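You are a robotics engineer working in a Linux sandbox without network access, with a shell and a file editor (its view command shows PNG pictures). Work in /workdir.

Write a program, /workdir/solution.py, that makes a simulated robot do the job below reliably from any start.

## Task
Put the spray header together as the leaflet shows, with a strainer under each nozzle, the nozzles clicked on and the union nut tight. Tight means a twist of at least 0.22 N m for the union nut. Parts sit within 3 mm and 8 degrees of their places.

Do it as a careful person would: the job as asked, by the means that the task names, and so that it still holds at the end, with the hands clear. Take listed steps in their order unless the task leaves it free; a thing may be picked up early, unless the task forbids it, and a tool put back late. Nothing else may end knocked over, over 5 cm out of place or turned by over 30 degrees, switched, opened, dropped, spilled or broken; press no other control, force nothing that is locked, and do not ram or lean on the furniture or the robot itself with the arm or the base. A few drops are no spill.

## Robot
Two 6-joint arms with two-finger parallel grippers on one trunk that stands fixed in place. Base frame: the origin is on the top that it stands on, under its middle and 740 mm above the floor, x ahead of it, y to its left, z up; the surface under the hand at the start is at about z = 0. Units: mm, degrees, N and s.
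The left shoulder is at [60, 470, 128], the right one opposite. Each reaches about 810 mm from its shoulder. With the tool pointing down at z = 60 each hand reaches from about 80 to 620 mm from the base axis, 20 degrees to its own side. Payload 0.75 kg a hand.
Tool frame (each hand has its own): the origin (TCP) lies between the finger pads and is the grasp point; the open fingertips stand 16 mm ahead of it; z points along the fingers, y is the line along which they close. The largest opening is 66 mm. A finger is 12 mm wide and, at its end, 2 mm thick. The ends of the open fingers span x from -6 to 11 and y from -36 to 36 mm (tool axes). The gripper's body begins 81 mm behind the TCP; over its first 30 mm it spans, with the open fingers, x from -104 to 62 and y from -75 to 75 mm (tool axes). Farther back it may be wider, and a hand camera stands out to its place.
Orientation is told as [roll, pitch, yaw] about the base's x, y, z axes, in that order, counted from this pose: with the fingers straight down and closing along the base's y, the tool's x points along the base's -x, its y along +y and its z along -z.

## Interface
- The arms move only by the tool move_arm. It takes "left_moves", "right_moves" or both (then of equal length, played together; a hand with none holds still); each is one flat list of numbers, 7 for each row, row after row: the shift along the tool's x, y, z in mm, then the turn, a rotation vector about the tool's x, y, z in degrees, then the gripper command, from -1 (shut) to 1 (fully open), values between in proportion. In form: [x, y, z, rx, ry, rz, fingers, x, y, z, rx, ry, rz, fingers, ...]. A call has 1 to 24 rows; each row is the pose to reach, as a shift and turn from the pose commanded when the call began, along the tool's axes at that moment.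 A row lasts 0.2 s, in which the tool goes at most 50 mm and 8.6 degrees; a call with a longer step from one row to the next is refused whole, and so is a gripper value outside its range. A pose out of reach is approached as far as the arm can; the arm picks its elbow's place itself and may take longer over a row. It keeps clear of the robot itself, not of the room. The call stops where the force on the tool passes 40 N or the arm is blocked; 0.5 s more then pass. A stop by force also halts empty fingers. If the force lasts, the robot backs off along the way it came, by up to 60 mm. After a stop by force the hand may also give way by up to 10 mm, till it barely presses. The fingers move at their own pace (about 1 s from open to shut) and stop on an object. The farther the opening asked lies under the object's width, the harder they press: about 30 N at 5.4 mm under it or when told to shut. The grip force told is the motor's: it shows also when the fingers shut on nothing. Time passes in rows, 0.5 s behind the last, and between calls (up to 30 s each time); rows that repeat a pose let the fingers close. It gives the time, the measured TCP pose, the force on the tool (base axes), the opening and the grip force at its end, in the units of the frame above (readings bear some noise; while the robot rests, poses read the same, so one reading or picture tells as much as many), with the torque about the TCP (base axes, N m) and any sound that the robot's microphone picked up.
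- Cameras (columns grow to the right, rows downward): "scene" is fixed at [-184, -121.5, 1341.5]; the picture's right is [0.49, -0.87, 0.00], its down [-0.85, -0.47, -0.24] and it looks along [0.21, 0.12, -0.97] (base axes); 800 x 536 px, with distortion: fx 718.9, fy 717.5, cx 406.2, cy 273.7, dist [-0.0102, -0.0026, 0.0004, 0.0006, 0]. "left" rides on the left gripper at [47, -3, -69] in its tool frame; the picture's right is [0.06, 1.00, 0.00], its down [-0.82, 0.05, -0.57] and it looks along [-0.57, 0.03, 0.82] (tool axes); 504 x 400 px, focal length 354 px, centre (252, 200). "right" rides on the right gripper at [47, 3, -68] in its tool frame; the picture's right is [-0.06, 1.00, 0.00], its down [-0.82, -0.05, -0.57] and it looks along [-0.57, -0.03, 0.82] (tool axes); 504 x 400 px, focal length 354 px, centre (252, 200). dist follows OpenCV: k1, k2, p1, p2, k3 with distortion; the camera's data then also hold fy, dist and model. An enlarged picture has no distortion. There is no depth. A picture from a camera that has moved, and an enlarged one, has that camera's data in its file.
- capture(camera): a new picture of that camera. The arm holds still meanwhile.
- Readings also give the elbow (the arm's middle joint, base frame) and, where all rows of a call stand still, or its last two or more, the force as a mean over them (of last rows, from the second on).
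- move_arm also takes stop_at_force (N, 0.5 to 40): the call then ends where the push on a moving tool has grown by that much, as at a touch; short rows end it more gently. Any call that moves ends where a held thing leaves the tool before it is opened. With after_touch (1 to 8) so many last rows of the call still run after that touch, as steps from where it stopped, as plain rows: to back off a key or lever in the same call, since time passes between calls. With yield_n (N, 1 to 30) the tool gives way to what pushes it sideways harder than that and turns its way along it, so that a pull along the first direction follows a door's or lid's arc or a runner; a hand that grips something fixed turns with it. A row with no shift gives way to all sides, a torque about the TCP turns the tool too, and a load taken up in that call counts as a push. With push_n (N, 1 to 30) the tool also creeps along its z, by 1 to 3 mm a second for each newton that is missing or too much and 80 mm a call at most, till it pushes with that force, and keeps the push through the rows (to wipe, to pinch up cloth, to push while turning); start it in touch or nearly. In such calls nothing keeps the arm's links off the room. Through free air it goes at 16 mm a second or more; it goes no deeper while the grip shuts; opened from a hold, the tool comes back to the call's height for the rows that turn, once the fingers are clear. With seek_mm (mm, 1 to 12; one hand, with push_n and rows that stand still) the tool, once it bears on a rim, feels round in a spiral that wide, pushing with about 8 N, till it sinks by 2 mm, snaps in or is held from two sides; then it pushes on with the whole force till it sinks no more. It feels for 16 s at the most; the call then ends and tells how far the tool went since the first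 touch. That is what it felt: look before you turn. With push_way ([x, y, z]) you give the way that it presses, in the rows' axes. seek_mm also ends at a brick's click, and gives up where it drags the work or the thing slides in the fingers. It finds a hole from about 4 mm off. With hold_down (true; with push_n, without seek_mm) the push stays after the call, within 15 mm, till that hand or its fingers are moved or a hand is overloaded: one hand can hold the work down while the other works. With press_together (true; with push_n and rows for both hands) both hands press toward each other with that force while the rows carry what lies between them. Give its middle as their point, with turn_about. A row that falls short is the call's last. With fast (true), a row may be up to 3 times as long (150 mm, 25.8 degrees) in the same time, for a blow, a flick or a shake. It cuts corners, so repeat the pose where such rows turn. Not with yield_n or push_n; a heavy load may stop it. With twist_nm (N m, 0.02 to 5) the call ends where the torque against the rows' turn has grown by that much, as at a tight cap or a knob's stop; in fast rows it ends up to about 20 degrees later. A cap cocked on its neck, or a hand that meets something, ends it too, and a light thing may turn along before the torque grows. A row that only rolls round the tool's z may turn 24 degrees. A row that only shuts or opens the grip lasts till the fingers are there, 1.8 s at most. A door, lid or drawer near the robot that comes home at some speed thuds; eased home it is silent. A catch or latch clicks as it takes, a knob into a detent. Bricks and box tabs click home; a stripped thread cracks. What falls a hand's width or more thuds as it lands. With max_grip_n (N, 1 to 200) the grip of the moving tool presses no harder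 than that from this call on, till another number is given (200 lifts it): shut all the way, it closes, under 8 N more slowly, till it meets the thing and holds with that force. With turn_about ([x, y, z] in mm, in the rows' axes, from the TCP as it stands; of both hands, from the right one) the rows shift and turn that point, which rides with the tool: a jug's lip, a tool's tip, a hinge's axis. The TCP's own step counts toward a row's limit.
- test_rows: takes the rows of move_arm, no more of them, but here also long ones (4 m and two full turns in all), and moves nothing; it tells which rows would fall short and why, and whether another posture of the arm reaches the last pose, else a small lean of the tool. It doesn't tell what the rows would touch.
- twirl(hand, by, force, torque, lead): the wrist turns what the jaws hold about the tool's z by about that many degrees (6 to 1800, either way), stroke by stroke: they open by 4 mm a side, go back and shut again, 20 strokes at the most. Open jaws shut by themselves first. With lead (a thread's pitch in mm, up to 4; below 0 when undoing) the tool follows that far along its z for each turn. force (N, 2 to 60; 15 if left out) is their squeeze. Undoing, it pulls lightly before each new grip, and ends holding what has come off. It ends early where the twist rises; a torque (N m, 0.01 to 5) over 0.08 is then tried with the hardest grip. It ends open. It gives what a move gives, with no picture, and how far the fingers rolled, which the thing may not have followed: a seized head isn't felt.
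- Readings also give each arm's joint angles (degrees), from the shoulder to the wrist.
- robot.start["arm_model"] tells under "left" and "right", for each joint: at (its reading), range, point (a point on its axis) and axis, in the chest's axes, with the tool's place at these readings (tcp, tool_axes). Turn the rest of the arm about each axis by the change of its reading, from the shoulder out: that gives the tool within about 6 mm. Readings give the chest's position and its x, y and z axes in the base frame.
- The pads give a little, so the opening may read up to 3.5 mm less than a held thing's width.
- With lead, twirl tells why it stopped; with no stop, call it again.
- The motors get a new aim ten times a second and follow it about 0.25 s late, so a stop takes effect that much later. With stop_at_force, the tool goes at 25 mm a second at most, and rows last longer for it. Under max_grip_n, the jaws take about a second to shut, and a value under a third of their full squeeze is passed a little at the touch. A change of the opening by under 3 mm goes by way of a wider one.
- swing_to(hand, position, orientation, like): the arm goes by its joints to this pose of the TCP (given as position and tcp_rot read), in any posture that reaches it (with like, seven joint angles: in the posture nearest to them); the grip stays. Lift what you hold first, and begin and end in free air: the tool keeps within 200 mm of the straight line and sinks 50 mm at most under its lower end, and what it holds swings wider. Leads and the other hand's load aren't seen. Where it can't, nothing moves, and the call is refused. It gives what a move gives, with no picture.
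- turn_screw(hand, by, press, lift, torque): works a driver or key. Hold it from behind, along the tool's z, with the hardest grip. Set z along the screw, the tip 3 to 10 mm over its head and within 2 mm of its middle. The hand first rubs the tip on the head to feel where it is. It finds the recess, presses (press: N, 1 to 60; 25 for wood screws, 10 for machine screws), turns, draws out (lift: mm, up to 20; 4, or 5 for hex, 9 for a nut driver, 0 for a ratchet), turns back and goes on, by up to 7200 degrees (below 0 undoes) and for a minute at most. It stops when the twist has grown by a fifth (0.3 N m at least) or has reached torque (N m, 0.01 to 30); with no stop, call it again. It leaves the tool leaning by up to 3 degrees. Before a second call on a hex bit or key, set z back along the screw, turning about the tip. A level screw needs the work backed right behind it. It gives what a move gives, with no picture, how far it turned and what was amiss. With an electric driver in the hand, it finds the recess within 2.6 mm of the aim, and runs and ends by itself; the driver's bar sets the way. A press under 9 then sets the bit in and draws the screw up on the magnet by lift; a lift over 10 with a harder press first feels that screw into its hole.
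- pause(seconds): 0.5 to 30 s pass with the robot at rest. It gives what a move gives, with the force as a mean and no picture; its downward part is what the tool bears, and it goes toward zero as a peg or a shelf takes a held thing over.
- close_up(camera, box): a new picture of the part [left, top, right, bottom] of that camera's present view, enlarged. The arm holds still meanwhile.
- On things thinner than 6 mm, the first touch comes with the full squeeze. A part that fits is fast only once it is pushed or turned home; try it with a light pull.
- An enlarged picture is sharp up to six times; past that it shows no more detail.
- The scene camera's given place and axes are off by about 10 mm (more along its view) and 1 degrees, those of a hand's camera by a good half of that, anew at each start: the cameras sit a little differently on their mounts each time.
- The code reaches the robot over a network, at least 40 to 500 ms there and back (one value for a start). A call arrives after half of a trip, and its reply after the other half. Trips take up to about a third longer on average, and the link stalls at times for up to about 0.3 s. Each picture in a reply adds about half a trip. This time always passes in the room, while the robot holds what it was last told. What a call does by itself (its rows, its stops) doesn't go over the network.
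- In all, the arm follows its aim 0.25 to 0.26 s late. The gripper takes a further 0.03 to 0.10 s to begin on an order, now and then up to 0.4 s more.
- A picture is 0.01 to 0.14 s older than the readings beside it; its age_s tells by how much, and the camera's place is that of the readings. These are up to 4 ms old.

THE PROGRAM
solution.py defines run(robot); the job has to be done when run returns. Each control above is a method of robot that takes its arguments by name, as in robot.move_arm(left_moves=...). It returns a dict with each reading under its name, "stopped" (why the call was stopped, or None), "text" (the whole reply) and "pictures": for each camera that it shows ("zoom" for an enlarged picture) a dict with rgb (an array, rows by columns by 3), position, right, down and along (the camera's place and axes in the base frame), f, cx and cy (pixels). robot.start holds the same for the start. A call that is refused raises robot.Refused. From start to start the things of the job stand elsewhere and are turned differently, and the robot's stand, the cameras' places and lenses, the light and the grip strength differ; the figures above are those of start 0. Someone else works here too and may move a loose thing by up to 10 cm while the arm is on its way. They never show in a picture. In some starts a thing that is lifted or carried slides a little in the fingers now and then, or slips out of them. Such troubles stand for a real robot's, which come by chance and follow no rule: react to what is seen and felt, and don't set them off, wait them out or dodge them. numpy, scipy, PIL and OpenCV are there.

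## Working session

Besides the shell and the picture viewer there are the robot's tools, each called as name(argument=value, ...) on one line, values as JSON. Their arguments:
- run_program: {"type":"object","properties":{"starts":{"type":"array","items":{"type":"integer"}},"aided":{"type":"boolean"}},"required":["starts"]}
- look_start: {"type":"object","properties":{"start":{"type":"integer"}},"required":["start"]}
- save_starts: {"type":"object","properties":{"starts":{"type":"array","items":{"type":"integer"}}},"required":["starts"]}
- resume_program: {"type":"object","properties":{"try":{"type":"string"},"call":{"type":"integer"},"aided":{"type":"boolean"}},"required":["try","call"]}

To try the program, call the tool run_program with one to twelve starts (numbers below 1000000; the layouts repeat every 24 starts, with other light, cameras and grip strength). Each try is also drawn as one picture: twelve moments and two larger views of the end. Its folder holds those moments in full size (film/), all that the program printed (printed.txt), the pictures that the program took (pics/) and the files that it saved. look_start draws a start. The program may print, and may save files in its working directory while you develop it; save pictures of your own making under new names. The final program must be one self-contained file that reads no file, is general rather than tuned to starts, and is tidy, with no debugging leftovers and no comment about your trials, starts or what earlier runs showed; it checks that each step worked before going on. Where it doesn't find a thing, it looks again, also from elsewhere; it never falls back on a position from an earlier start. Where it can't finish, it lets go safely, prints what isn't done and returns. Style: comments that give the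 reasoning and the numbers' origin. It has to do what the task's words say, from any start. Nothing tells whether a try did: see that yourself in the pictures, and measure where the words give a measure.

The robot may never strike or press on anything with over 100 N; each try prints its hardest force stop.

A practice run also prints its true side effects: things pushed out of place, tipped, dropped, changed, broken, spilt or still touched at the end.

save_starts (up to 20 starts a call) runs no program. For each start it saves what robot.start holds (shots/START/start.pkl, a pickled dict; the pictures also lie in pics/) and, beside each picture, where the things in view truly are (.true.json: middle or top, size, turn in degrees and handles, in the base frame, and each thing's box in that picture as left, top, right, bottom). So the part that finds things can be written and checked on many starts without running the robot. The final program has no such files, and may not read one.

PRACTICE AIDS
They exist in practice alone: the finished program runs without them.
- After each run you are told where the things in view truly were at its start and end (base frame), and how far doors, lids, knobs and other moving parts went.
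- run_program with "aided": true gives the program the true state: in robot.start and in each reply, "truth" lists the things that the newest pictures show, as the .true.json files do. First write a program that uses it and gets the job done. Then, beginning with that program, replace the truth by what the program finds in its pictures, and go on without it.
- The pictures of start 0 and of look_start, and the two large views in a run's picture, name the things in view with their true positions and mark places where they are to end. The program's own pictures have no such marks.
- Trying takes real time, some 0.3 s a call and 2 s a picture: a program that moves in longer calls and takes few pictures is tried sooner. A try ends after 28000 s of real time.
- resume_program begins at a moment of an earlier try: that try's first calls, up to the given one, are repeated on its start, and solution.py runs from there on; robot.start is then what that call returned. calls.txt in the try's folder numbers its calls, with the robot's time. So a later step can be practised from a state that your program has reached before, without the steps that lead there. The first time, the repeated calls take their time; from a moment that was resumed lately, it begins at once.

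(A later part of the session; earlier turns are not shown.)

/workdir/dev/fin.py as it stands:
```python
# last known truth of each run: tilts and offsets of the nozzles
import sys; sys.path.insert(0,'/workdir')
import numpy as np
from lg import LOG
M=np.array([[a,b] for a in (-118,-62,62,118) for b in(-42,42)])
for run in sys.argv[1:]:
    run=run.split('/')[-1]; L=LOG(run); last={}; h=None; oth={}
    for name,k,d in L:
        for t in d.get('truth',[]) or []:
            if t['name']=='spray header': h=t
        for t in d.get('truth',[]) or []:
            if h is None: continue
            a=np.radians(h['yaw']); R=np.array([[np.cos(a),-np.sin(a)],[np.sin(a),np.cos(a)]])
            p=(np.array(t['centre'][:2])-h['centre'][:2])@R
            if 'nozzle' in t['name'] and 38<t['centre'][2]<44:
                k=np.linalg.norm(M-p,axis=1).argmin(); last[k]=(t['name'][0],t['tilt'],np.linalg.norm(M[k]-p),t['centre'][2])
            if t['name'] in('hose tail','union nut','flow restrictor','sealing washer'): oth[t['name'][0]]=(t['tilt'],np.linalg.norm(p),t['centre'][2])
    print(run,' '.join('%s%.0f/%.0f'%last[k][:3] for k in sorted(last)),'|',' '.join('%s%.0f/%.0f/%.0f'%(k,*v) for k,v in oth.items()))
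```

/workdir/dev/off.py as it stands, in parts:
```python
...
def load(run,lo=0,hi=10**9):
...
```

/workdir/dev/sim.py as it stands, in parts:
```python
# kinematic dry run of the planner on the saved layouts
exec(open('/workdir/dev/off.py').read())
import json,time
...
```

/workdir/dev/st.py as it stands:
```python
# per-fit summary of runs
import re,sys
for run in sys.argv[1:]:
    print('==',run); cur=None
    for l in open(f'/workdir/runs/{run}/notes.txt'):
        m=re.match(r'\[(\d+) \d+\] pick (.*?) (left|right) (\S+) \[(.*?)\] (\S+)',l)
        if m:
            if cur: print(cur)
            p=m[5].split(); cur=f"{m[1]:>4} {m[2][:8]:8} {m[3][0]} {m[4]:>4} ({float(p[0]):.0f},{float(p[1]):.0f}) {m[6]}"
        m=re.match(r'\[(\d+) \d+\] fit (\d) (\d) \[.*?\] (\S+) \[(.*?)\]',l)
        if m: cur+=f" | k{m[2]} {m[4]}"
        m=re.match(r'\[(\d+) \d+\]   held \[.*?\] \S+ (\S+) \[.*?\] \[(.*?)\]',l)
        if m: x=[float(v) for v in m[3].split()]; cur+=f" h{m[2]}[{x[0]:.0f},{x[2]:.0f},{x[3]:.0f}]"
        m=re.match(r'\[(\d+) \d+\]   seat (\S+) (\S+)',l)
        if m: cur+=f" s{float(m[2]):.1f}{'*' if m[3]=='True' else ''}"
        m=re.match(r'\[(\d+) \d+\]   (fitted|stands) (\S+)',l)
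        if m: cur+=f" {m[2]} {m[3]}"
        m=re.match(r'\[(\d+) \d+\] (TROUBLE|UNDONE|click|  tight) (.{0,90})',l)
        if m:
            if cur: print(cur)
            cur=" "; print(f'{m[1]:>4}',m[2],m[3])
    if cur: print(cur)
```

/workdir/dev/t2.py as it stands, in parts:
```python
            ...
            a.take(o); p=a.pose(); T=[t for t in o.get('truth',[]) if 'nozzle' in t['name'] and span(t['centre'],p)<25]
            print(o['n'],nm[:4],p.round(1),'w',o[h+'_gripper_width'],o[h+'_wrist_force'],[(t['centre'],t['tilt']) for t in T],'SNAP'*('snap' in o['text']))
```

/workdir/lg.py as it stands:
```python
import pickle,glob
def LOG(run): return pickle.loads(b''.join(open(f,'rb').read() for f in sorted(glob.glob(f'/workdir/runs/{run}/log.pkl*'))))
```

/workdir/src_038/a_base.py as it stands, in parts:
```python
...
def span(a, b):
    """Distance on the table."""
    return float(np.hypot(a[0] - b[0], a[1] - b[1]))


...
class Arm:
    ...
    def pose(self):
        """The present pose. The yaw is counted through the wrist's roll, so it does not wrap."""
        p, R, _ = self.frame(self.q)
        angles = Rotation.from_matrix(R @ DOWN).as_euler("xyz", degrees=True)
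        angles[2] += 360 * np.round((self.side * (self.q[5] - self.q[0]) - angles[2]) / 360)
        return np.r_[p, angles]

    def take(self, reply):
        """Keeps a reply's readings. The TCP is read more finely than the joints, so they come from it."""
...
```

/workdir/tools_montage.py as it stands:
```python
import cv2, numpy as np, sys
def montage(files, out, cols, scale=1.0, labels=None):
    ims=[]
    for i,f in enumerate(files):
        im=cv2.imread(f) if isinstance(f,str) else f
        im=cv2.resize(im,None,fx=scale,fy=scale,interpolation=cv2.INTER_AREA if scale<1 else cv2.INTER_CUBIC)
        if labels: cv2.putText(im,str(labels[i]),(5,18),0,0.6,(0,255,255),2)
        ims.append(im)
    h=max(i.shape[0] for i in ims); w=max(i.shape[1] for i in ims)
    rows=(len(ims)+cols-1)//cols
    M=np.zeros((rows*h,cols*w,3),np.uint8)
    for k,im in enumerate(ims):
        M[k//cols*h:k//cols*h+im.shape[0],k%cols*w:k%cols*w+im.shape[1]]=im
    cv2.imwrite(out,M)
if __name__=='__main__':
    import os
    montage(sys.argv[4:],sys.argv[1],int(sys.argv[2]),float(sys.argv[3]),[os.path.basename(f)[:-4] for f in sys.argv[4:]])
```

run_program(starts=[1248,10393,31683,2092,120032,45849,408010,8707,216044,5373,840022,18143], aided=true)

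```text
start 1248: the program ran to its end; ended at 1453 s after 863 calls; force stops 0; side effects: none; picture: runs/038_start1248/film.png
truly, at the start (base frame, mm): spray header middle [203.0, 62.0, 20.0], turned -108.0 degrees; jet strainer middle [61.0, 302.0, 16.0], turned 111.0 degrees; jet strainer middle [102.0, 318.0, 16.0], turned 111.0 degrees; jet strainer middle [144.0, 333.0, 16.0], turned 111.0 degrees; jet strainer middle [185.0, 349.0, 16.0], turned 111.0 degrees; jet strainer middle [77.0, 261.0, 16.0], turned 111.0 degrees; jet strainer middle [118.0, 277.0, 16.0], turned 111.0 degrees; jet strainer middle [159.0, 292.0, 16.0], turned 111.0 degrees; jet strainer middle [200.0, 308.0, 16.0], turned 111.0 degrees; flow restrictor middle [337.0, 173.0, 14.0], turned 127.0 degrees; sealing washer middle [336.0, 129.0, 4.0], turned 87.0 degrees; hose tail middle [352.0, 63.0, 22.0], turned 94.0 degrees; red nozzle middle [148.0, -133.0, 17.0], turned 99.0 degrees; blue nozzle middle [88.0, -191.0, 17.0], turned 85.0 degrees; blue nozzle middle [33.0, -217.0, 17.0], turned 105.0 degrees; red nozzle middle [223.0, -139.0, 17.0], turned 76.0 degrees
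truly, at the end (base frame, mm): spray header middle [202.0, 62.0, 20.0], turned -108.0 degrees; jet strainer middle [200.0, 188.0, 36.0], turned 130.0 degrees; hose tail middle [203.0, 63.0, 69.0], turned -162.0 degrees; red nozzle middle [280.0, 162.0, 41.0], turned 146.0 degrees; blue nozzle middle [182.0, 135.0, 41.0], turned -48.0 degrees; blue nozzle middle [262.0, 108.0, 41.0], turned 106.0 degrees; red nozzle middle [205.0, -63.0, 41.0], turned 83.0 degrees; red nozzle middle [200.0, 188.0, 41.0], turned -173.0 degrees; blue nozzle middle [222.0, -9.0, 41.0], turned 55.0 degrees; blue nozzle middle [143.0, 17.0, 41.0], turned 55.0 degrees; red nozzle middle [125.0, -35.0, 42.0], turned 112.0 degrees; union nut middle [202.0, 62.0, 47.0], turned 145.0 degrees; spout tube middle [310.0, 595.0, 68.0], turned 0.0 degrees; plunger knob middle [290.0, 515.0, 12.0], turned 90.0 degrees; portion collar middle [220.0, 515.0, 5.0], turned 90.0 degrees; portion collar middle [160.0, 515.0, 5.0], turned 90.0 degrees
[863 1453] UNDONE []

start 10393: the program ran to its end; ended at 1405 s after 861 calls; force stops 0; side effects: none; picture: runs/038_start10393/film.png
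truly, at the start (base frame, mm): spray header middle [174.0, 98.0, 20.0], turned -81.0 degrees; jet strainer middle [191.0, 390.0, 16.0], turned 68.0 degrees; jet strainer middle [231.0, 374.0, 16.0], turned 68.0 degrees; jet strainer middle [272.0, 357.0, 16.0], turned 68.0 degrees; jet strainer middle [313.0, 341.0, 16.0], turned 68.0 degrees; jet strainer middle [174.0, 349.0, 16.0], turned 68.0 degrees; jet strainer middle [215.0, 333.0, 16.0], turned 68.0 degrees; jet strainer middle [256.0, 317.0, 16.0], turned 68.0 degrees; jet strainer middle [297.0, 300.0, 16.0], turned 68.0 degrees; flow restrictor middle [374.0, 187.0, 14.0], turned 79.0 degrees; sealing washer middle [349.0, 145.0, 4.0], turned 92.0 degrees; hose tail middle [290.0, 114.0, 22.0], turned 106.0 degrees; red nozzle middle [52.0, -89.0, 17.0], turned 80.0 degrees; blue nozzle middle [288.0, -53.0, 17.0], turned 111.0 degrees; blue nozzle middle [101.0, -278.0, 17.0], turned 75.0 degrees; red nozzle middle [209.0, -129.0, 17.0], turned 65.0 degrees
truly, at the end (base frame, mm): spray header middle [174.0, 98.0, 20.0], turned -81.0 degrees; jet strainer middle [198.0, 221.0, 36.0], turned 38.0 degrees; hose tail middle [175.0, 98.0, 69.0], turned 87.0 degrees; red nozzle middle [198.0, 221.0, 41.0], turned 34.0 degrees; blue nozzle middle [206.0, 166.0, 41.0], turned 102.0 degrees; blue nozzle middle [225.0, 43.0, 41.0], turned -7.0 degrees; red nozzle middle [115.0, 208.0, 41.0], turned 62.0 degrees; red nozzle middle [234.0, -12.0, 41.0], turned 32.0 degrees; blue nozzle middle [143.0, 31.0, 41.0], turned 105.0 degrees; blue nozzle middle [123.0, 152.0, 41.0], turned 130.0 degrees; red nozzle middle [151.0, -25.0, 41.0], turned 2.0 degrees; union nut middle [174.0, 98.0, 47.0], turned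 -156.0 degrees; strainer block middle [231.0, 355.0, 7.0], turned -112.0 degrees; spout tube middle [310.0, 595.0, 68.0], turned 0.0 degrees; plunger knob middle [290.0, 515.0, 12.0], turned 90.0 degrees; portion collar middle [220.0, 515.0, 5.0], turned 90.0 degrees
Taking stock, as the blue nozzle is not at [281. -58.].
[861 1404] UNDONE []

start 31683: the program ran to its end; ended at 1354 s after 887 calls; force stops 0; side effects: none; picture: runs/038_start31683/film.png
truly, at the start (base frame, mm): spray header middle [199.0, 21.0, 20.0], turned -100.0 degrees; jet strainer middle [214.0, 309.0, 16.0], turned 109.0 degrees; jet strainer middle [255.0, 323.0, 16.0], turned 109.0 degrees; jet strainer middle [297.0, 337.0, 16.0], turned 109.0 degrees; jet strainer middle [339.0, 352.0, 16.0], turned 109.0 degrees; jet strainer middle [228.0, 267.0, 16.0], turned 109.0 degrees; jet strainer middle [270.0, 281.0, 16.0], turned 109.0 degrees; jet strainer middle [311.0, 296.0, 16.0], turned 109.0 degrees; jet strainer middle [353.0, 310.0, 16.0], turned 109.0 degrees; flow restrictor middle [309.0, 117.0, 14.0], turned 93.0 degrees; sealing washer middle [339.0, 73.0, 4.0], turned 89.0 degrees; hose tail middle [341.0, 14.0, 22.0], turned 64.0 degrees; red nozzle middle [76.0, -61.0, 17.0], turned 60.0 degrees; blue nozzle middle [219.0, -229.0, 17.0], turned 93.0 degrees; blue nozzle middle [164.0, -165.0, 17.0], turned 64.0 degrees; red nozzle middle [228.0, -184.0, 17.0], turned 92.0 degrees
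truly, at the end (base frame, mm): spray header middle [197.0, 25.0, 20.0], turned -100.0 degrees; jet strainer middle [218.0, -98.0, 36.0], turned 33.0 degrees; flow restrictor middle [197.0, 25.0, 38.0], turned -164.0 degrees; hose tail middle [197.0, 25.0, 69.0], turned 170.0 degrees; red nozzle middle [177.0, 148.0, 41.0], turned 62.0 degrees; blue nozzle middle [250.0, 79.0, 41.0], turned 125.0 degrees; blue nozzle middle [167.0, 93.0, 41.0], turned 99.0 degrees; red nozzle middle [136.0, -84.0, 41.0], turned 111.0 degrees; red nozzle middle [259.0, 134.0, 41.0], turned -173.0 degrees; blue nozzle middle [228.0, -43.0, 41.0], turned -57.0 degrees; blue nozzle middle [145.0, -29.0, 41.0], turned -168.0 degrees; red nozzle middle [218.0, -99.0, 41.0], turned -5.0 degrees; union nut middle [197.0, 25.0, 47.0], turned -91.0 degrees; spout tube middle [310.0, 545.0, 68.0], turned 0.0 degrees; plunger knob middle [290.0, 465.0, 12.0], turned 90.0 degrees; strainer block middle [273.0, 320.0, 7.0], turned -70.0 degrees
[887 1354] UNDONE []

start 2092: the program ran to its end; ended at 1280 s after 825 calls; force stops 0; side effects: none; picture: runs/038_start2092/film.png
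truly, at the start (base frame, mm): spray header middle [193.0, -113.0, 20.0], turned -67.0 degrees; jet strainer middle [78.0, 152.0, 16.0], turned 117.0 degrees; jet strainer middle [118.0, 171.0, 16.0], turned 117.0 degrees; jet strainer middle [157.0, 191.0, 16.0], turned 117.0 degrees; jet strainer middle [196.0, 211.0, 16.0], turned 117.0 degrees; jet strainer middle [98.0, 112.0, 16.0], turned 117.0 degrees; jet strainer middle [138.0, 132.0, 16.0], turned 117.0 degrees; jet strainer middle [177.0, 152.0, 16.0], turned 117.0 degrees; jet strainer middle [216.0, 172.0, 16.0], turned 117.0 degrees; flow restrictor middle [354.0, -29.0, 14.0], turned 75.0 degrees; sealing washer middle [339.0, -83.0, 4.0], turned 104.0 degrees; hose tail middle [340.0, -150.0, 22.0], turned 83.0 degrees; red nozzle middle [144.0, -300.0, 17.0], turned 79.0 degrees; blue nozzle middle [213.0, -387.0, 17.0], turned 91.0 degrees; blue nozzle middle [82.0, -338.0, 17.0], turned 119.0 degrees; red nozzle middle [230.0, -328.0, 17.0], turned 91.0 degrees
truly, at the end (base frame, mm): spray header middle [192.0, -116.0, 20.0], turned -68.0 degrees; hose tail middle [192.0, -116.0, 69.0], turned 58.0 degrees; red nozzle middle [108.0, -23.0, 41.0], turned 99.0 degrees; blue nozzle middle [254.0, -157.0, 42.0], turned 74.0 degrees; blue nozzle middle [207.0, -43.0, 41.0], turned 105.0 degrees; red nozzle middle [198.0, -241.0, 41.0], turned 125.0 degrees; red nozzle middle [186.0, 9.0, 41.0], turned 54.0 degrees; blue nozzle middle [177.0, -189.0, 41.0], turned 59.0 degrees; blue nozzle middle [130.0, -74.0, 41.0], turned 28.0 degrees; red nozzle middle [276.0, -209.0, 41.0], turned 174.0 degrees; union nut middle [192.0, -116.0, 47.0], turned -15.0 degrees; spout tube middle [310.0,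 395.0, 68.0], turned 0.0 degrees; small ball middle [218.0, 395.0, 11.0], turned 90.0 degrees; drying block middle [230.0, 395.0, 17.0], turned -90.0 degrees; plunger knob middle [290.0, 315.0, 12.0], turned 90.0 degrees; lock ring middle [330.0, 485.0, 9.0], turned 90.0 degrees
[825 1280] UNDONE []

start 120032: the program ran to its end; ended at 3249 s after 1724 calls; force stops 0; side effects: none; picture: runs/038_start120032/film.png
truly, at the start (base frame, mm): spray header middle [202.0, 103.0, 20.0], turned -109.0 degrees; jet strainer middle [234.0, 359.0, 16.0], turned 103.0 degrees; jet strainer middle [277.0, 368.0, 16.0], turned 103.0 degrees; jet strainer middle [320.0, 378.0, 16.0], turned 103.0 degrees; jet strainer middle [363.0, 388.0, 16.0], turned 103.0 degrees; jet strainer middle [244.0, 316.0, 16.0], turned 103.0 degrees; jet strainer middle [287.0, 325.0, 16.0], turned 103.0 degrees; jet strainer middle [330.0, 335.0, 16.0], turned 103.0 degrees; jet strainer middle [373.0, 345.0, 16.0], turned 103.0 degrees; flow restrictor middle [329.0, 179.0, 14.0], turned 98.0 degrees; sealing washer middle [346.0, 111.0, 4.0], turned 89.0 degrees; hose tail middle [343.0, 59.0, 22.0], turned 78.0 degrees; red nozzle middle [66.0, -79.0, 17.0], turned 112.0 degrees; blue nozzle middle [322.0, -158.0, 17.0], turned 107.0 degrees; blue nozzle middle [121.0, -265.0, 17.0], turned 108.0 degrees; red nozzle middle [163.0, -96.0, 17.0], turned 85.0 degrees
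truly, at the end (base frame, mm): spray header middle [201.0, 106.0, 20.0], turned -110.0 degrees; jet strainer middle [138.0, 456.0, 6.0], turned 47.0 degrees; jet strainer middle [280.0, 203.0, 36.0], turned 76.0 degrees; jet strainer middle [261.0, 150.0, 36.0], turned 62.0 degrees; jet strainer middle [219.0, 34.0, 36.0], turned -149.0 degrees; jet strainer middle [201.0, 231.0, 36.0], turned 64.0 degrees; jet strainer middle [182.0, 179.0, 36.0], turned 67.0 degrees; jet strainer middle [140.0, 62.0, 36.0], turned 139.0 degrees; jet strainer middle [121.0, 9.0, 36.0], turned -84.0 degrees; flow restrictor middle [201.0, 106.0, 38.0], turned -149.0 degrees; hose tail middle [201.0, 107.0, 69.0], turned 97.0 degrees; red nozzle middle [66.0, -79.0, 17.0], turned 112.0 degrees; blue nozzle middle [322.0, -158.0, 17.0], turned 107.0 degrees; blue nozzle middle [121.0, -265.0, 17.0], turned 108.0 degrees; red nozzle middle [163.0, -96.0, 17.0], turned 85.0 degrees; red nozzle middle [132.0, -187.0, 17.0], turned 63.0 degrees
Taking stock, as the left hand was stopped: stopped in row 10 (left hand): the held thing left the tool; the commanded pose is now the measured one.
Taking stock, as no strainer was found.
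Taking stock, as no strainer was found.
Taking stock, as no strainer was found.
Taking stock, as no strainer was found.
Taking stock, as no strainer was found.
Taking stock, as no strainer was found.
Taking stock, as no strainer was found.
Taking stock, as no strainer was found.
Taking stock, as no strainer was found.
Taking stock, as no way was found to bring the strainer from [282. 126.].
Taking stock, as no strainer was found.
Taking stock, as no strainer was found.
[1724 3249] UNDONE ['1 x strainer not fitted', '4 x blue nozzle not fitted', '4 x red nozzle not fitted']

start 45849: the program ran to its end; ended at 1233 s after 943 calls; force stops 0; side effects: none; picture: runs/038_start45849/film.png
truly, at the start (base frame, mm): spray header middle [174.0, 23.0, 20.0], turned -73.0 degrees; jet strainer middle [44.0, 310.0, 16.0], turned 107.0 degrees; jet strainer middle [86.0, 323.0, 16.0], turned 107.0 degrees; jet strainer middle [128.0, 337.0, 16.0], turned 107.0 degrees; jet strainer middle [170.0, 350.0, 16.0], turned 107.0 degrees; jet strainer middle [57.0, 268.0, 16.0], turned 107.0 degrees; jet strainer middle [99.0, 281.0, 16.0], turned 107.0 degrees; jet strainer middle [141.0, 295.0, 16.0], turned 107.0 degrees; jet strainer middle [183.0, 308.0, 16.0], turned 107.0 degrees; flow restrictor middle [335.0, 151.0, 14.0], turned 55.0 degrees; sealing washer middle [369.0, 108.0, 4.0], turned 94.0 degrees; hose tail middle [327.0, 0.0, 22.0], turned 82.0 degrees; red nozzle middle [38.0, -121.0, 17.0], turned 120.0 degrees; blue nozzle middle [118.0, -169.0, 17.0], turned 84.0 degrees; blue nozzle middle [260.0, -309.0, 17.0], turned 90.0 degrees; red nozzle middle [222.0, -165.0, 17.0], turned 89.0 degrees
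truly, at the end (base frame, mm): spray header middle [174.0, 23.0, 20.0], turned -73.0 degrees; jet strainer middle [180.0, 148.0, 36.0], turned 119.0 degrees; hose tail middle [174.0, 22.0, 69.0], turned 89.0 degrees; red nozzle middle [180.0, 148.0, 41.0], turned 104.0 degrees; blue nozzle middle [196.0, 94.0, 41.0], turned 82.0 degrees; blue nozzle middle [151.0, -48.0, 41.0], turned 129.0 degrees; red nozzle middle [100.0, 124.0, 41.0], turned 113.0 degrees; red nozzle middle [167.0, -102.0, 41.0], turned 60.0 degrees; blue nozzle middle [116.0, 70.0, 41.0], turned 3.0 degrees; blue nozzle middle [232.0, -24.0, 41.0], turned -87.0 degrees; red nozzle middle [248.0, -78.0, 41.0], turned 94.0 degrees; union nut middle [174.0, 23.0, 47.0], turned 71.0 degrees; spout tube middle [310.0, 545.0, 68.0], turned 0.0 degrees; plunger knob middle [290.0, 465.0, 12.0], turned 90.0 degrees; portion collar middle [220.0, 465.0, 5.0], turned 90.0 degrees; portion collar middle [160.0, 465.0, 5.0], turned 90.0 degrees
[943 1233] UNDONE []

start 408010: the program ran to its end; ended at 1473 s after 910 calls; force stops 0; side effects: none; picture: runs/038_start408010/film.png
truly, at the start (base frame, mm): spray header middle [222.0, -89.0, 20.0], turned -83.0 degrees; jet strainer middle [224.0, 176.0, 16.0], turned 80.0 degrees; jet strainer middle [267.0, 169.0, 16.0], turned 80.0 degrees; jet strainer middle [310.0, 161.0, 16.0], turned 80.0 degrees; jet strainer middle [354.0, 154.0, 16.0], turned 80.0 degrees; jet strainer middle [216.0, 133.0, 16.0], turned 80.0 degrees; jet strainer middle [260.0, 125.0, 16.0], turned 80.0 degrees; jet strainer middle [303.0, 118.0, 16.0], turned 80.0 degrees; jet strainer middle [346.0, 111.0, 16.0], turned 80.0 degrees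; flow restrictor middle [351.0, 9.0, 14.0], turned 97.0 degrees; sealing washer middle [345.0, -55.0, 4.0], turned 102.0 degrees; hose tail middle [340.0, -139.0, 22.0], turned 75.0 degrees; red nozzle middle [16.0, -201.0, 17.0], turned 91.0 degrees; blue nozzle middle [111.0, -316.0, 17.0], turned 119.0 degrees; blue nozzle middle [227.0, -375.0, 17.0], turned 95.0 degrees; red nozzle middle [212.0, -272.0, 17.0], turned 107.0 degrees
truly, at the end (base frame, mm): spray header middle [222.0, -88.0, 20.0], turned -82.0 degrees; jet strainer middle [196.0, -210.0, 36.0], turned -116.0 degrees; hose tail middle [222.0, -88.0, 69.0], turned -44.0 degrees; red nozzle middle [248.0, 34.0, 42.0], turned -60.0 degrees; blue nozzle middle [255.0, -21.0, 41.0], turned 113.0 degrees; blue nozzle middle [172.0, -32.0, 41.0], turned 141.0 degrees; red nozzle middle [279.0, -200.0, 41.0], turned 88.0 degrees; red nozzle middle [165.0, 23.0, 41.0], turned 60.0 degrees; blue nozzle middle [189.0, -155.0, 41.0], turned 80.0 degrees; blue nozzle middle [272.0, -144.0, 41.0], turned 61.0 degrees; red nozzle middle [196.0, -211.0, 41.0], turned 131.0 degrees; union nut middle [222.0, -88.0, 47.0], turned -23.0 degrees; spout tube middle [310.0, 395.0, 68.0], turned 0.0 degrees; small ball middle [218.0, 395.0, 11.0], turned 90.0 degrees; drying block middle [230.0, 395.0, 17.0], turned -90.0 degrees; plunger knob middle [290.0, 315.0, 12.0], turned 90.0 degrees
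[910 1473] UNDONE []

start 8707: the program ran to its end; ended at 1189 s after 891 calls; force stops 0; side effects: none; picture: runs/038_start8707/film.png
truly, at the start (base frame, mm): spray header middle [175.0, 100.0, 20.0], turned -92.0 degrees; jet strainer middle [97.0, 352.0, 16.0], turned 97.0 degrees; jet strainer middle [141.0, 358.0, 16.0], turned 97.0 degrees; jet strainer middle [185.0, 363.0, 16.0], turned 97.0 degrees; jet strainer middle [228.0, 368.0, 16.0], turned 97.0 degrees; jet strainer middle [103.0, 309.0, 16.0], turned 97.0 degrees; jet strainer middle [146.0, 314.0, 16.0], turned 97.0 degrees; jet strainer middle [190.0, 319.0, 16.0], turned 97.0 degrees; jet strainer middle [234.0, 325.0, 16.0], turned 97.0 degrees; flow restrictor middle [269.0, 154.0, 14.0], turned 89.0 degrees; sealing washer middle [324.0, 157.0, 4.0], turned 109.0 degrees; hose tail middle [352.0, 61.0, 22.0], turned 64.0 degrees; red nozzle middle [128.0, -113.0, 17.0], turned 117.0 degrees; blue nozzle middle [214.0, -173.0, 17.0], turned 96.0 degrees; blue nozzle middle [27.0, -198.0, 17.0], turned 78.0 degrees; red nozzle middle [332.0, -98.0, 17.0], turned 121.0 degrees
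truly, at the end (base frame, mm): spray header middle [175.0, 101.0, 20.0], turned -92.0 degrees; hose tail middle [175.0, 101.0, 69.0], turned 163.0 degrees; red nozzle middle [138.0, 221.0, 41.0], turned 130.0 degrees; blue nozzle middle [220.0, 162.0, 41.0], turned -89.0 degrees; blue nozzle middle [131.0, 41.0, 41.0], turned 62.0 degrees; red nozzle middle [128.0, -15.0, 41.0], turned 29.0 degrees; red nozzle middle [213.0, -18.0, 41.0], turned 59.0 degrees; blue nozzle middle [214.0, 38.0, 41.0], turned 67.0 degrees; blue nozzle middle [136.0, 165.0, 41.0], turned 70.0 degrees; red nozzle middle [222.0, 217.0, 41.0], turned 79.0 degrees; union nut middle [175.0, 101.0, 47.0], turned 29.0 degrees; spout tube middle [310.0, 595.0, 68.0], turned 0.0 degrees; plunger knob middle [290.0, 515.0, 12.0], turned 90.0 degrees; portion collar middle [220.0, 515.0, 5.0], turned 90.0 degrees; strainer block middle [156.0, 349.0, 7.0], turned -83.0 degrees; portion collar middle [160.0, 515.0, 5.0], turned 90.0 degrees
[891 1189] UNDONE []

start 216044: the program ran to its end; ended at 1344 s after 963 calls; force stops 0; side effects: none; picture: runs/038_start216044/film.png
truly, at the start (base frame, mm): spray header middle [172.0, 54.0, 20.0], turned -93.0 degrees; jet strainer middle [99.0, 352.0, 16.0], turned 56.0 degrees; jet strainer middle [135.0, 328.0, 16.0], turned 56.0 degrees; jet strainer middle [172.0, 303.0, 16.0], turned 56.0 degrees; jet strainer middle [209.0, 279.0, 16.0], turned 56.0 degrees; jet strainer middle [74.0, 316.0, 16.0], turned 56.0 degrees; jet strainer middle [111.0, 291.0, 16.0], turned 56.0 degrees; jet strainer middle [148.0, 267.0, 16.0], turned 56.0 degrees; jet strainer middle [184.0, 242.0, 16.0], turned 56.0 degrees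; flow restrictor middle [323.0, 250.0, 14.0], turned 99.0 degrees; sealing washer middle [347.0, 119.0, 4.0], turned 86.0 degrees; hose tail middle [272.0, 113.0, 22.0], turned 85.0 degrees; red nozzle middle [101.0, -141.0, 17.0], turned 118.0 degrees; blue nozzle middle [224.0, -184.0, 17.0], turned 63.0 degrees; blue nozzle middle [74.0, -216.0, 17.0], turned 93.0 degrees; red nozzle middle [183.0, -128.0, 17.0], turned 97.0 degrees
truly, at the end (base frame, mm): spray header middle [172.0, 55.0, 20.0], turned -93.0 degrees; jet strainer middle [137.0, 175.0, 36.0], turned 53.0 degrees; hose tail middle [172.0, 54.0, 69.0], turned 39.0 degrees; red nozzle middle [124.0, -61.0, 41.0], turned 116.0 degrees; blue nozzle middle [134.0, 119.0, 41.0], turned 103.0 degrees; blue nozzle middle [217.0, 114.0, 41.0], turned 97.0 degrees; red nozzle middle [221.0, 170.0, 42.0], turned 142.0 degrees; red nozzle middle [208.0, -66.0, 41.0], turned 75.0 degrees; blue nozzle middle [211.0, -9.0, 41.0], turned 113.0 degrees; blue nozzle middle [127.0, -5.0, 41.0], turned 1.0 degrees; red nozzle middle [136.0, 174.0, 42.0], turned 122.0 degrees; union nut middle [172.0, 55.0, 47.0], turned 171.0 degrees; spout tube middle [310.0, 595.0, 68.0], turned 0.0 degrees; plunger knob middle [290.0, 515.0, 12.0], turned 90.0 degrees; portion collar middle [220.0, 515.0, 5.0], turned 90.0 degrees; strainer block middle [135.0, 312.0, 7.0], turned -125.0 degrees
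Taking stock, as the washer is not at [348. 121.].
[963 1344] UNDONE []

start 5373: the program ran to its end; ended at 2309 s after 1256 calls; force stops 0; side effects: none; picture: runs/038_start5373/film.png
truly, at the start (base frame, mm): spray header middle [221.0, 100.0, 20.0], turned -90.0 degrees; jet strainer middle [200.0, 396.0, 16.0], turned 73.0 degrees; jet strainer middle [242.0, 383.0, 16.0], turned 73.0 degrees; jet strainer middle [284.0, 370.0, 16.0], turned 73.0 degrees; jet strainer middle [326.0, 357.0, 16.0], turned 73.0 degrees; jet strainer middle [187.0, 354.0, 16.0], turned 73.0 degrees; jet strainer middle [229.0, 341.0, 16.0], turned 73.0 degrees; jet strainer middle [271.0, 328.0, 16.0], turned 73.0 degrees; jet strainer middle [313.0, 315.0, 16.0], turned 73.0 degrees; flow restrictor middle [367.0, 173.0, 14.0], turned 87.0 degrees; sealing washer middle [389.0, 72.0, 4.0], turned 92.0 degrees; hose tail middle [329.0, 48.0, 22.0], turned 114.0 degrees; red nozzle middle [109.0, -110.0, 17.0], turned 74.0 degrees; blue nozzle middle [84.0, -184.0, 17.0], turned 81.0 degrees; blue nozzle middle [280.0, -283.0, 17.0], turned 78.0 degrees; red nozzle middle [190.0, -119.0, 17.0], turned 122.0 degrees
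truly, at the end (base frame, mm): spray header middle [221.0, 100.0, 20.0], turned -90.0 degrees; jet strainer middle [200.0, 396.0, 16.0], turned 73.0 degrees; jet strainer middle [242.0, 383.0, 16.0], turned 73.0 degrees; jet strainer middle [284.0, 370.0, 16.0], turned 73.0 degrees; jet strainer middle [326.0, 357.0, 16.0], turned 73.0 degrees; jet strainer middle [187.0, 354.0, 16.0], turned 73.0 degrees; jet strainer middle [229.0, 341.0, 16.0], turned 73.0 degrees; jet strainer middle [271.0, 328.0, 16.0], turned 73.0 degrees; jet strainer middle [313.0, 315.0, 16.0], turned 73.0 degrees; flow restrictor middle [221.0, 100.0, 38.0], turned 107.0 degrees; sealing washer middle [222.0, 100.0, 44.0], turned -165.0 degrees; hose tail middle [328.0, -38.0, 13.0], turned 73.0 degrees; red nozzle middle [109.0, -110.0, 17.0], turned 74.0 degrees; blue nozzle middle [84.0, -184.0, 17.0], turned 81.0 degrees; blue nozzle middle [280.0, -283.0, 17.0], turned 78.0 degrees; red nozzle middle [190.0, -119.0, 17.0], turned 122.0 degrees
Taking stock, as the left hand was stopped: stopped in row 10 (left hand): the held thing left the tool; the commanded pose is now the measured one.
Taking stock, as no hose tail was found.
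Taking stock, as no hose tail was found.
Taking stock, as no hose tail was found.
Taking stock, as no hose tail was found.
Taking stock, as no hose tail was found.
Taking stock, as no hose tail was found.
Taking stock, as no hose tail was found.
Taking stock, as no hose tail was found.
Taking stock, as no hose tail was found.
Taking stock, as no hose tail was found.
Taking stock, as no hose tail was found.
[1256 2309] UNDONE ['1 x hose tail not fitted', '1 x union nut not fitted', '8 x strainer not fitted', '4 x blue nozzle not fitted', '4 x red nozzle not fitted']

start 840022: the program ran to its end; ended at 2047 s after 1048 calls; force stops 0; side effects: none; picture: runs/038_start840022/film.png
truly, at the start (base frame, mm): spray header middle [163.0, 87.0, 20.0], turned -90.0 degrees; jet strainer middle [169.0, 396.0, 16.0], turned 72.0 degrees; jet strainer middle [210.0, 382.0, 16.0], turned 72.0 degrees; jet strainer middle [252.0, 368.0, 16.0], turned 72.0 degrees; jet strainer middle [294.0, 354.0, 16.0], turned 72.0 degrees; jet strainer middle [155.0, 354.0, 16.0], turned 72.0 degrees; jet strainer middle [197.0, 340.0, 16.0], turned 72.0 degrees; jet strainer middle [238.0, 326.0, 16.0], turned 72.0 degrees; jet strainer middle [280.0, 313.0, 16.0], turned 72.0 degrees; flow restrictor middle [360.0, 196.0, 14.0], turned 107.0 degrees; sealing washer middle [262.0, 149.0, 4.0], turned 109.0 degrees; hose tail middle [273.0, -17.0, 22.0], turned 126.0 degrees; red nozzle middle [54.0, -110.0, 17.0], turned 100.0 degrees; blue nozzle middle [148.0, -94.0, 17.0], turned 90.0 degrees; blue nozzle middle [112.0, -232.0, 17.0], turned 66.0 degrees; red nozzle middle [330.0, -36.0, 17.0], turned 65.0 degrees
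truly, at the end (base frame, mm): spray header middle [164.0, 87.0, 20.0], turned -90.0 degrees; hose tail middle [164.0, 87.0, 69.0], turned 117.0 degrees; red nozzle middle [122.0, 206.0, 41.0], turned 171.0 degrees; blue nozzle middle [206.0, 149.0, 41.0], turned 108.0 degrees; blue nozzle middle [122.0, 150.0, 41.0], turned 62.0 degrees; red nozzle middle [206.0, 205.0, 41.0], turned -160.0 degrees; red nozzle middle [206.0, -31.0, 41.0], turned 124.0 degrees; blue nozzle middle [122.0, 26.0, 41.0], turned 112.0 degrees; blue nozzle middle [206.0, 25.0, 42.0], turned 85.0 degrees; red nozzle middle [122.0, -31.0, 41.0], turned 79.0 degrees; union nut middle [164.0, 87.0, 47.0], turned 29.0 degrees; strainer block middle [215.0, 363.0, 7.0], turned -108.0 degrees; spout tube middle [310.0, 595.0, 68.0], turned 0.0 degrees; plunger knob middle [290.0, 515.0, 12.0], turned 90.0 degrees; portion collar middle [220.0, 515.0, 5.0], turned 90.0 degrees; portion collar middle [160.0, 515.0, 5.0], turned 90.0 degrees
Taking stock, as the blue nozzle was not gripped.
[1048 2046] UNDONE []

start 18143: the program ran to its end; ended at 1217 s after 809 calls; force stops 0; side effects: none; picture: runs/038_start18143/film.png
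truly, at the start (base frame, mm): spray header middle [198.0, 109.0, 20.0], turned -86.0 degrees; jet strainer middle [238.0, 355.0, 16.0], turned 110.0 degrees; jet strainer middle [279.0, 370.0, 16.0], turned 110.0 degrees; jet strainer middle [321.0, 384.0, 16.0], turned 110.0 degrees; jet strainer middle [362.0, 399.0, 16.0], turned 110.0 degrees; jet strainer middle [253.0, 313.0, 16.0], turned 110.0 degrees; jet strainer middle [294.0, 328.0, 16.0], turned 110.0 degrees; jet strainer middle [335.0, 343.0, 16.0], turned 110.0 degrees; jet strainer middle [377.0, 358.0, 16.0], turned 110.0 degrees; flow restrictor middle [382.0, 137.0, 14.0], turned 67.0 degrees; sealing washer middle [307.0, 126.0, 4.0], turned 96.0 degrees; hose tail middle [342.0, 69.0, 22.0], turned 82.0 degrees; red nozzle middle [154.0, -106.0, 17.0], turned 100.0 degrees; blue nozzle middle [225.0, -195.0, 17.0], turned 86.0 degrees; blue nozzle middle [127.0, -255.0, 17.0], turned 80.0 degrees; red nozzle middle [307.0, -55.0, 17.0], turned 104.0 degrees
truly, at the end (base frame, mm): spray header middle [197.0, 113.0, 20.0], turned -86.0 degrees; hose tail middle [197.0, 112.0, 69.0], turned 100.0 degrees; red nozzle middle [147.0, 228.0, 41.0], turned 110.0 degrees; blue nozzle middle [243.0, 54.0, 41.0], turned 92.0 degrees; blue nozzle middle [159.0, 48.0, 41.0], turned 27.0 degrees; red nozzle middle [231.0, 232.0, 42.0], turned 103.0 degrees; red nozzle middle [247.0, -2.0, 41.0], turned 76.0 degrees; blue nozzle middle [235.0, 177.0, 41.0], turned 53.0 degrees; blue nozzle middle [151.0, 172.0, 41.0], turned 40.0 degrees; red nozzle middle [163.0, -8.0, 41.0], turned 97.0 degrees; union nut middle [197.0, 113.0, 47.0], turned -137.0 degrees; strainer block middle [289.0, 364.0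, 7.0], turned -72.0 degrees; spout tube middle [310.0, 595.0, 68.0], turned 0.0 degrees; plunger knob middle [290.0, 515.0, 12.0], turned 90.0 degrees; portion collar middle [220.0, 515.0, 5.0], turned 90.0 degrees; portion collar middle [160.0, 515.0, 5.0], turned 90.0 degrees
[809 1217] UNDONE []
```

```bash
cd /workdir; for r in 120032 5373; do grep -m1 -B6 TROUBLE runs/038_start$r/notes.txt | cut -c1-250; done; cat > dev/t3.py <<'E'
exec(open('/workdir/dev/off.py').read())
for spec in sys.argv[1:]:
    run,lo,hi,h,name=spec.split(':'); lo=int(lo);hi=int(hi)
    arms,V,L=load(run,10**6); a=arms[h]; print(spec)
    for nm,k,o in L[1:]:
        if lo<=o['n']<=hi and 'time' in o:
            a.take(o); p=a.pose(); T=[t for t in o.get('truth',[]) if name in t['name'] and (t['tilt']>10 or t['centre'][2]>50 or span(t['centre'],p)<15)]
            print(o['n'],nm[:4],len(k.get(h+'_moves',[]))//7,p.round(1),'w',o[h+'_gripper_width'],[(t['centre'],t['tilt'],t['yaw'],t['size']) for t in T],[l for l in o['text'].split('\n') if 'heard' in l or 'stopped' in l])
E
python3 dev/fin.py runs/038_*; python3 dev/st.py 038_start840022 | cut -c1-200
```

```text
[268 496] inspect 6 0 {0: 0.83, 1: 0.08}
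[269 496] inspect 7 0 {0: 0.87, 1: 0.14}
[272 504] inspect 0 0 {0: 0.88, 1: 0.0}
[273 504] inspect 8 4 {3: 0.61, 4: 0.64}
[285 514] pick strainer left 0 [239.25 356.55  19.     0.     0.   -32.29] 0.89 [1.55 0.86 0.  ]
[292 524]   grip 10.3 [ 1.65 -0.21 -0.7  -0.12 -0.4 ]
[293 527] TROUBLE the left hand was stopped: stopped in row 10 (left hand): the held thing left the tool; the commanded pose is now the measured one [('jet strainer', [138.0, 456.0, 6.0], 90, [-1.0, 13.0], 47.0)]
[121 227]   held [-0.84  0.    1.68] 12 0.67 [0.67 0.63 0.67 0.67 0.64] [-0.09  0.34  0.39  2.84]
[126 234]   over [-0.32 -0.19 15.29  0.02 -0.09] [('sealing washer', [221.0, 100.0, 60.0], 3, [55.0, 65.0], -165.0)]
[130 240]   seat 0.8 False [('sealing washer', [222.0, 100.0, 45.0], 3, [40.0, 50.0], -165.0)]
[133 243]   fitted 0.97 [('sealing washer', [222.0, 100.0, 44.0], 0, [40.0, 48.0], -165.0)]
[135 248] pick hose tail left 0 [333.14  50.25  22.     0.     0.   -56.95] 0.91 [-0.38  0.19  0.  ]
[140 254]   grip 21.8 [-0.62  1.21 -2.11  0.13  0.42]
[141 257] TROUBLE the left hand was stopped: stopped in row 10 (left hand): the held thing left the tool; the commanded pose is now the measured one [('hose tail', [328.0, -36.0, 13.0], 96, [-10.0, 36.0], 73.0)]
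038_start10393 r0/1 r1/1 b0/0 b2/0 | f0/0/38 s0/1/44 h0/1/69
038_start120032  | f0/0/38 s0/1/44 h0/1/69
038_start1248 r2/2 b0/1 b1/1 r1/1 | f0/1/38 s0/1/44 h0/1/69
038_start18143 r0/0 r5/2 b0/0 b0/0 | f0/0/38 s0/0/44 h0/1/69
038_start2092 r1/1 b1/1 b2/1 r1/1 | f0/1/38 s0/0/44 h0/0/69
038_start216044 r4/1 b1/1 b1/1 r2/0 | f0/0/38 s0/1/44 h0/1/69
038_start31683 r4/1 b0/1 b1/1 r1/1 | f0/0/38 s0/1/44 h0/0/69
038_start408010 r1/1 b1/0 b1/0 r2/1 | f0/0/38 s0/0/44 h0/0/69
038_start45849 r0/1 r1/0 b1/1 b0/1 | f0/0/38 s0/0/44 h0/1/69
038_start5373  | f0/0/38 s0/1/44 h95/175/13
038_start840022 r1/1 r1/0 b1/1 b0/0 | f0/1/38 s0/1/44 h0/0/69
038_start8707 r1/1 b2/1 b1/1 r0/1 | f0/0/38 s0/0/44 h0/0/69
== 038_start840022
 184 flow res l   12 (362,201) 0.92 | k8 0.95 h0.91[-0,-0,-0] s-0.1 fitted 0.94
 209 washer   l    0 (264,153) 0.96 | k8 0.92 h0.7[-1,0,1] s0.6 fitted 0.84
 233 hose tai l    0 (276,-15) 0.92 | k8 0.82 h0.79[1,-1,0] s0.3 fitted 0.86
 253 union nu l    0 (286,57) 0.73 | k8 0.88 h0.72[-0,0,-0] s0.3 fitted 0.57
 389 strainer l   12 (169,399) 0.89 | k6 0.92 h0.83[0,0,-0] s0.8 fitted 0.87
 427 strainer l    0 (155,357) 0.85 | k7 0.91 h0.75[1,-1,-0] s1.3 fitted 0.86
 459 strainer l    0 (211,385) 0.9 | k4 0.91 h0.81[0,1,0] s1.3 fitted 0.85
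 494 strainer l    0 (198,343) 0.87 | k5 0.92 h0.69[0,-1,-0] s0.2 fitted 0.85
 528 strainer l    0 (253,371) 0.87 | k2 0.92 h0.85[0,-0,-0] s10.6 fitted 0.85
 561 strainer l    0 (238,330) 0.85 | k3 0.93 h0.76[1,-1,-0] s0.2 fitted 0.86
 583 strainer l    0 (294,357) 0.83 | k0 0.93 h0.77[0,-1,-0] s10.9 fitted 0.84
 605 strainer l    0 (282,316) 0.85 | k1 0.92 h0.81[-0,-0,-0] s0.1 fitted 0.82
 628 blue noz l  -12 (151,-93) 0.89
 634 TROUBLE the blue nozzle was not gripped []
 
 686 blue noz l  -22 (122,-158) 0.84 | k4 0.87 h0.78[0,-2,1] s8.9 fitted 0.75
 710 click 4 left 0 [208.42 152.39  57.     0.     0.   -64.96] 0.87 [('blue nozzle', [206.0, 149.0, 
 
 725 blue noz r  -22 (116,-232) 0.85 | k5 0.75 h0.79[2,-4,2] s10.7 | k5 0.76 h0.84[0,-0,0] s8.8 fitted 0.8
 765 click 5 left 0 [124.42 152.25  57.     0.     0.   -78.55] 0.69 [('blue nozzle', [122.0, 149.0, 
 
 778 blue noz r    0 (301,-195) 0.87 | k2 0.89 h0.82[1,-2,1] s11.9 | k2 0.73 h0.85[-0,-0,4] s7.1 fitted 0.88
 813 click 2 left 0 [208.64  28.39  57.     0.     0.   -71.41] 0.88 [('blue nozzle', [206.0, 149.0, 
 
 825 blue noz r    0 (222,-234) 0.88 | k3 0.9 h0.8[1,-2,1] s8.0 fitted 0.85
 851 click 3 left 0 [124.64  28.25  57.     0.     0.   -81.69] 0.9 [('blue nozzle', [122.0, 150.0, 4
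 
 864 red nozz l   12 (336,-33) 0.91 | k6 0.86 h0.92[1,-2,0] s6.5 fitted 0.93
 889 click 6 left 0 [208.33 208.39  57.     0.     0.   -60.46] 0.83 [('red nozzle', [206.0, 205.0, 4
 
 904 red nozz l  -12 (57,-108) 0.94 | k7 0.84 h0.82[0,-1,0] s8.5 fitted 0.84
 928 click 7 left 0 [124.33 208.25  57.     0.     0.   -76.21] 0.92 [('red nozzle', [122.0, 205.0, 4
 
 942 red nozz r    0 (225,-171) 0.89 | k0 0.92 h0.84[1,-2,1] s7.2 fitted 0.89
 966 click 0 right 0 [208.73 -27.61  57.     0.     0.    71.43] 0.88 [('blue nozzle', [206.0, 149.0,
 
 979 red nozz r    0 (330,-136) 0.9 | k1 0.93 h0.85[2,-2,1] s7.2 fitted 0.87
1004 click 1 right 0 [124.73 -27.75  57.     0.     0.    81.69] 0.89 [('blue nozzle', [122.0, 150.0,
 
1048 UNDONE []
 
```

View /workdir/runs/038_start120032/film.png

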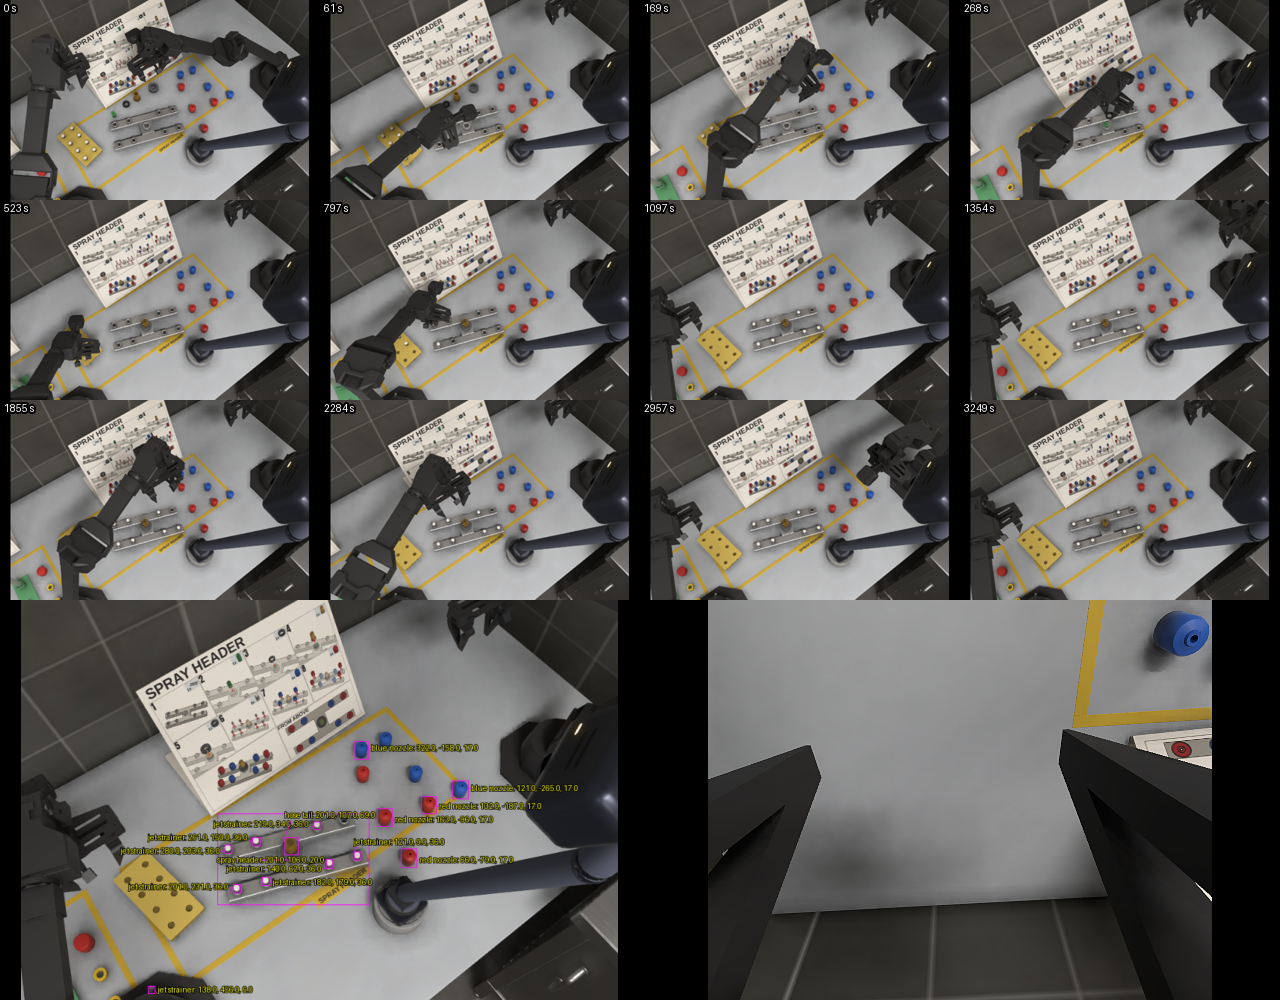

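```bash
cd /workdir; python3 dev/t3.py 038_start120032:291:296:left:strainer 038_start5373:139:146:left:tail | cut -c1-330; grep -h -e "pressed" -e clicked runs/038_*/notes.txt | python3 -c "
import sys,re,ast
for l in sys.stdin:
    if 'pressed' in l: print(l.split('[(')[0].strip(), ast.literal_eval('[('+l.split('[(')[1])[0][1:3])
" | awk '{print}' | head -100 | cut -c1-120 | paste - - | column -t -s$'\t' | head -50
```

```text
038_start120032:291:296:left:strainer
291 move 3 [242.2 357.1  18.9  -0.1  -0.3 -32.1] w 26.7 [([234.0, 359.0, 16.0], 0, 103.0, [12.0, 12.0, 24.0])] []
292 move 1 [242.4 357.2  18.3  -0.1  -0.4 -32.1] w 10.3 [([235.0, 360.0, 16.0], 1, 102.0, [12.0, 12.0, 24.0])] []
293 move 13 [227.  257.9 121.9   0.4   0.2 -51.3] w 0.0 [([138.0, 456.0, 6.0], 90, 47.0, [12.0, 12.0, 24.0])] ['stopped in row 10 (left hand): the held thing left the tool; the commanded pose is now the measured one']
294 move 1 [226.6 259.1 121.3   0.1   0.3 -51.2] w 29.9 [([138.0, 456.0, 6.0], 90, 47.0, [12.0, 12.0, 24.0])] []
295 move 13 [286.8 401.9 219.   -0.3   0.3  -0. ] w 29.9 [([138.0, 456.0, 6.0], 90, 47.0, [12.0, 12.0, 24.0])] []
296 move 16 [175.9  39.2 254.9   1.    8.    0.4] w 66.2 [([138.0, 456.0, 6.0], 90, 47.0, [12.0, 12.0, 24.0])] []
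038_start5373:139:146:left:tail
139 move 3 [332.3  51.5  20.9   0.    0.3 -56.9] w 37.1 [([329.0, 48.0, 22.0], 0, 114.0, [30.0, 30.0, 43.0])] []
140 move 1 [332.1  51.7  19.9   0.1   0.4 -56.8] w 21.8 [([330.0, 48.0, 22.0], 0, 114.0, [30.0, 30.0, 43.0])] []
141 move 11 [260.9 117.9 117.3   0.1   0.4 -66. ] w 0.2 [([328.0, -36.0, 13.0], 96, 73.0, [30.0, 30.0, 43.0])] ['stopped in row 10 (left hand): the held thing left the tool; the commanded pose is now the measured one']
142 move 1 [260.  117.8 119.   -0.1   0.6 -66. ] w 30.0 [([328.0, -38.0, 13.0], 95, 73.0, [30.0, 30.0, 43.0])] []
143 move 15 [288.4 397.3 219.4  -1.2   0.2   0.3] w 30.0 [([328.0, -38.0, 13.0], 95, 73.0, [30.0, 30.0, 43.0])] []
144 move 16 [176.8  41.7 251.7   1.2   7.4   0.3] w 65.9 [([328.0, -38.0, 13.0], 95, 73.0, [30.0, 30.0, 43.0])] []
146 move 18 [216.9 162.4 233.6  -0.7   9.8 -90.4] w 65.9 [([328.0, -38.0, 13.0], 95, 73.0, [30.0, 30.0, 43.0])] []bash: column: command not found
```

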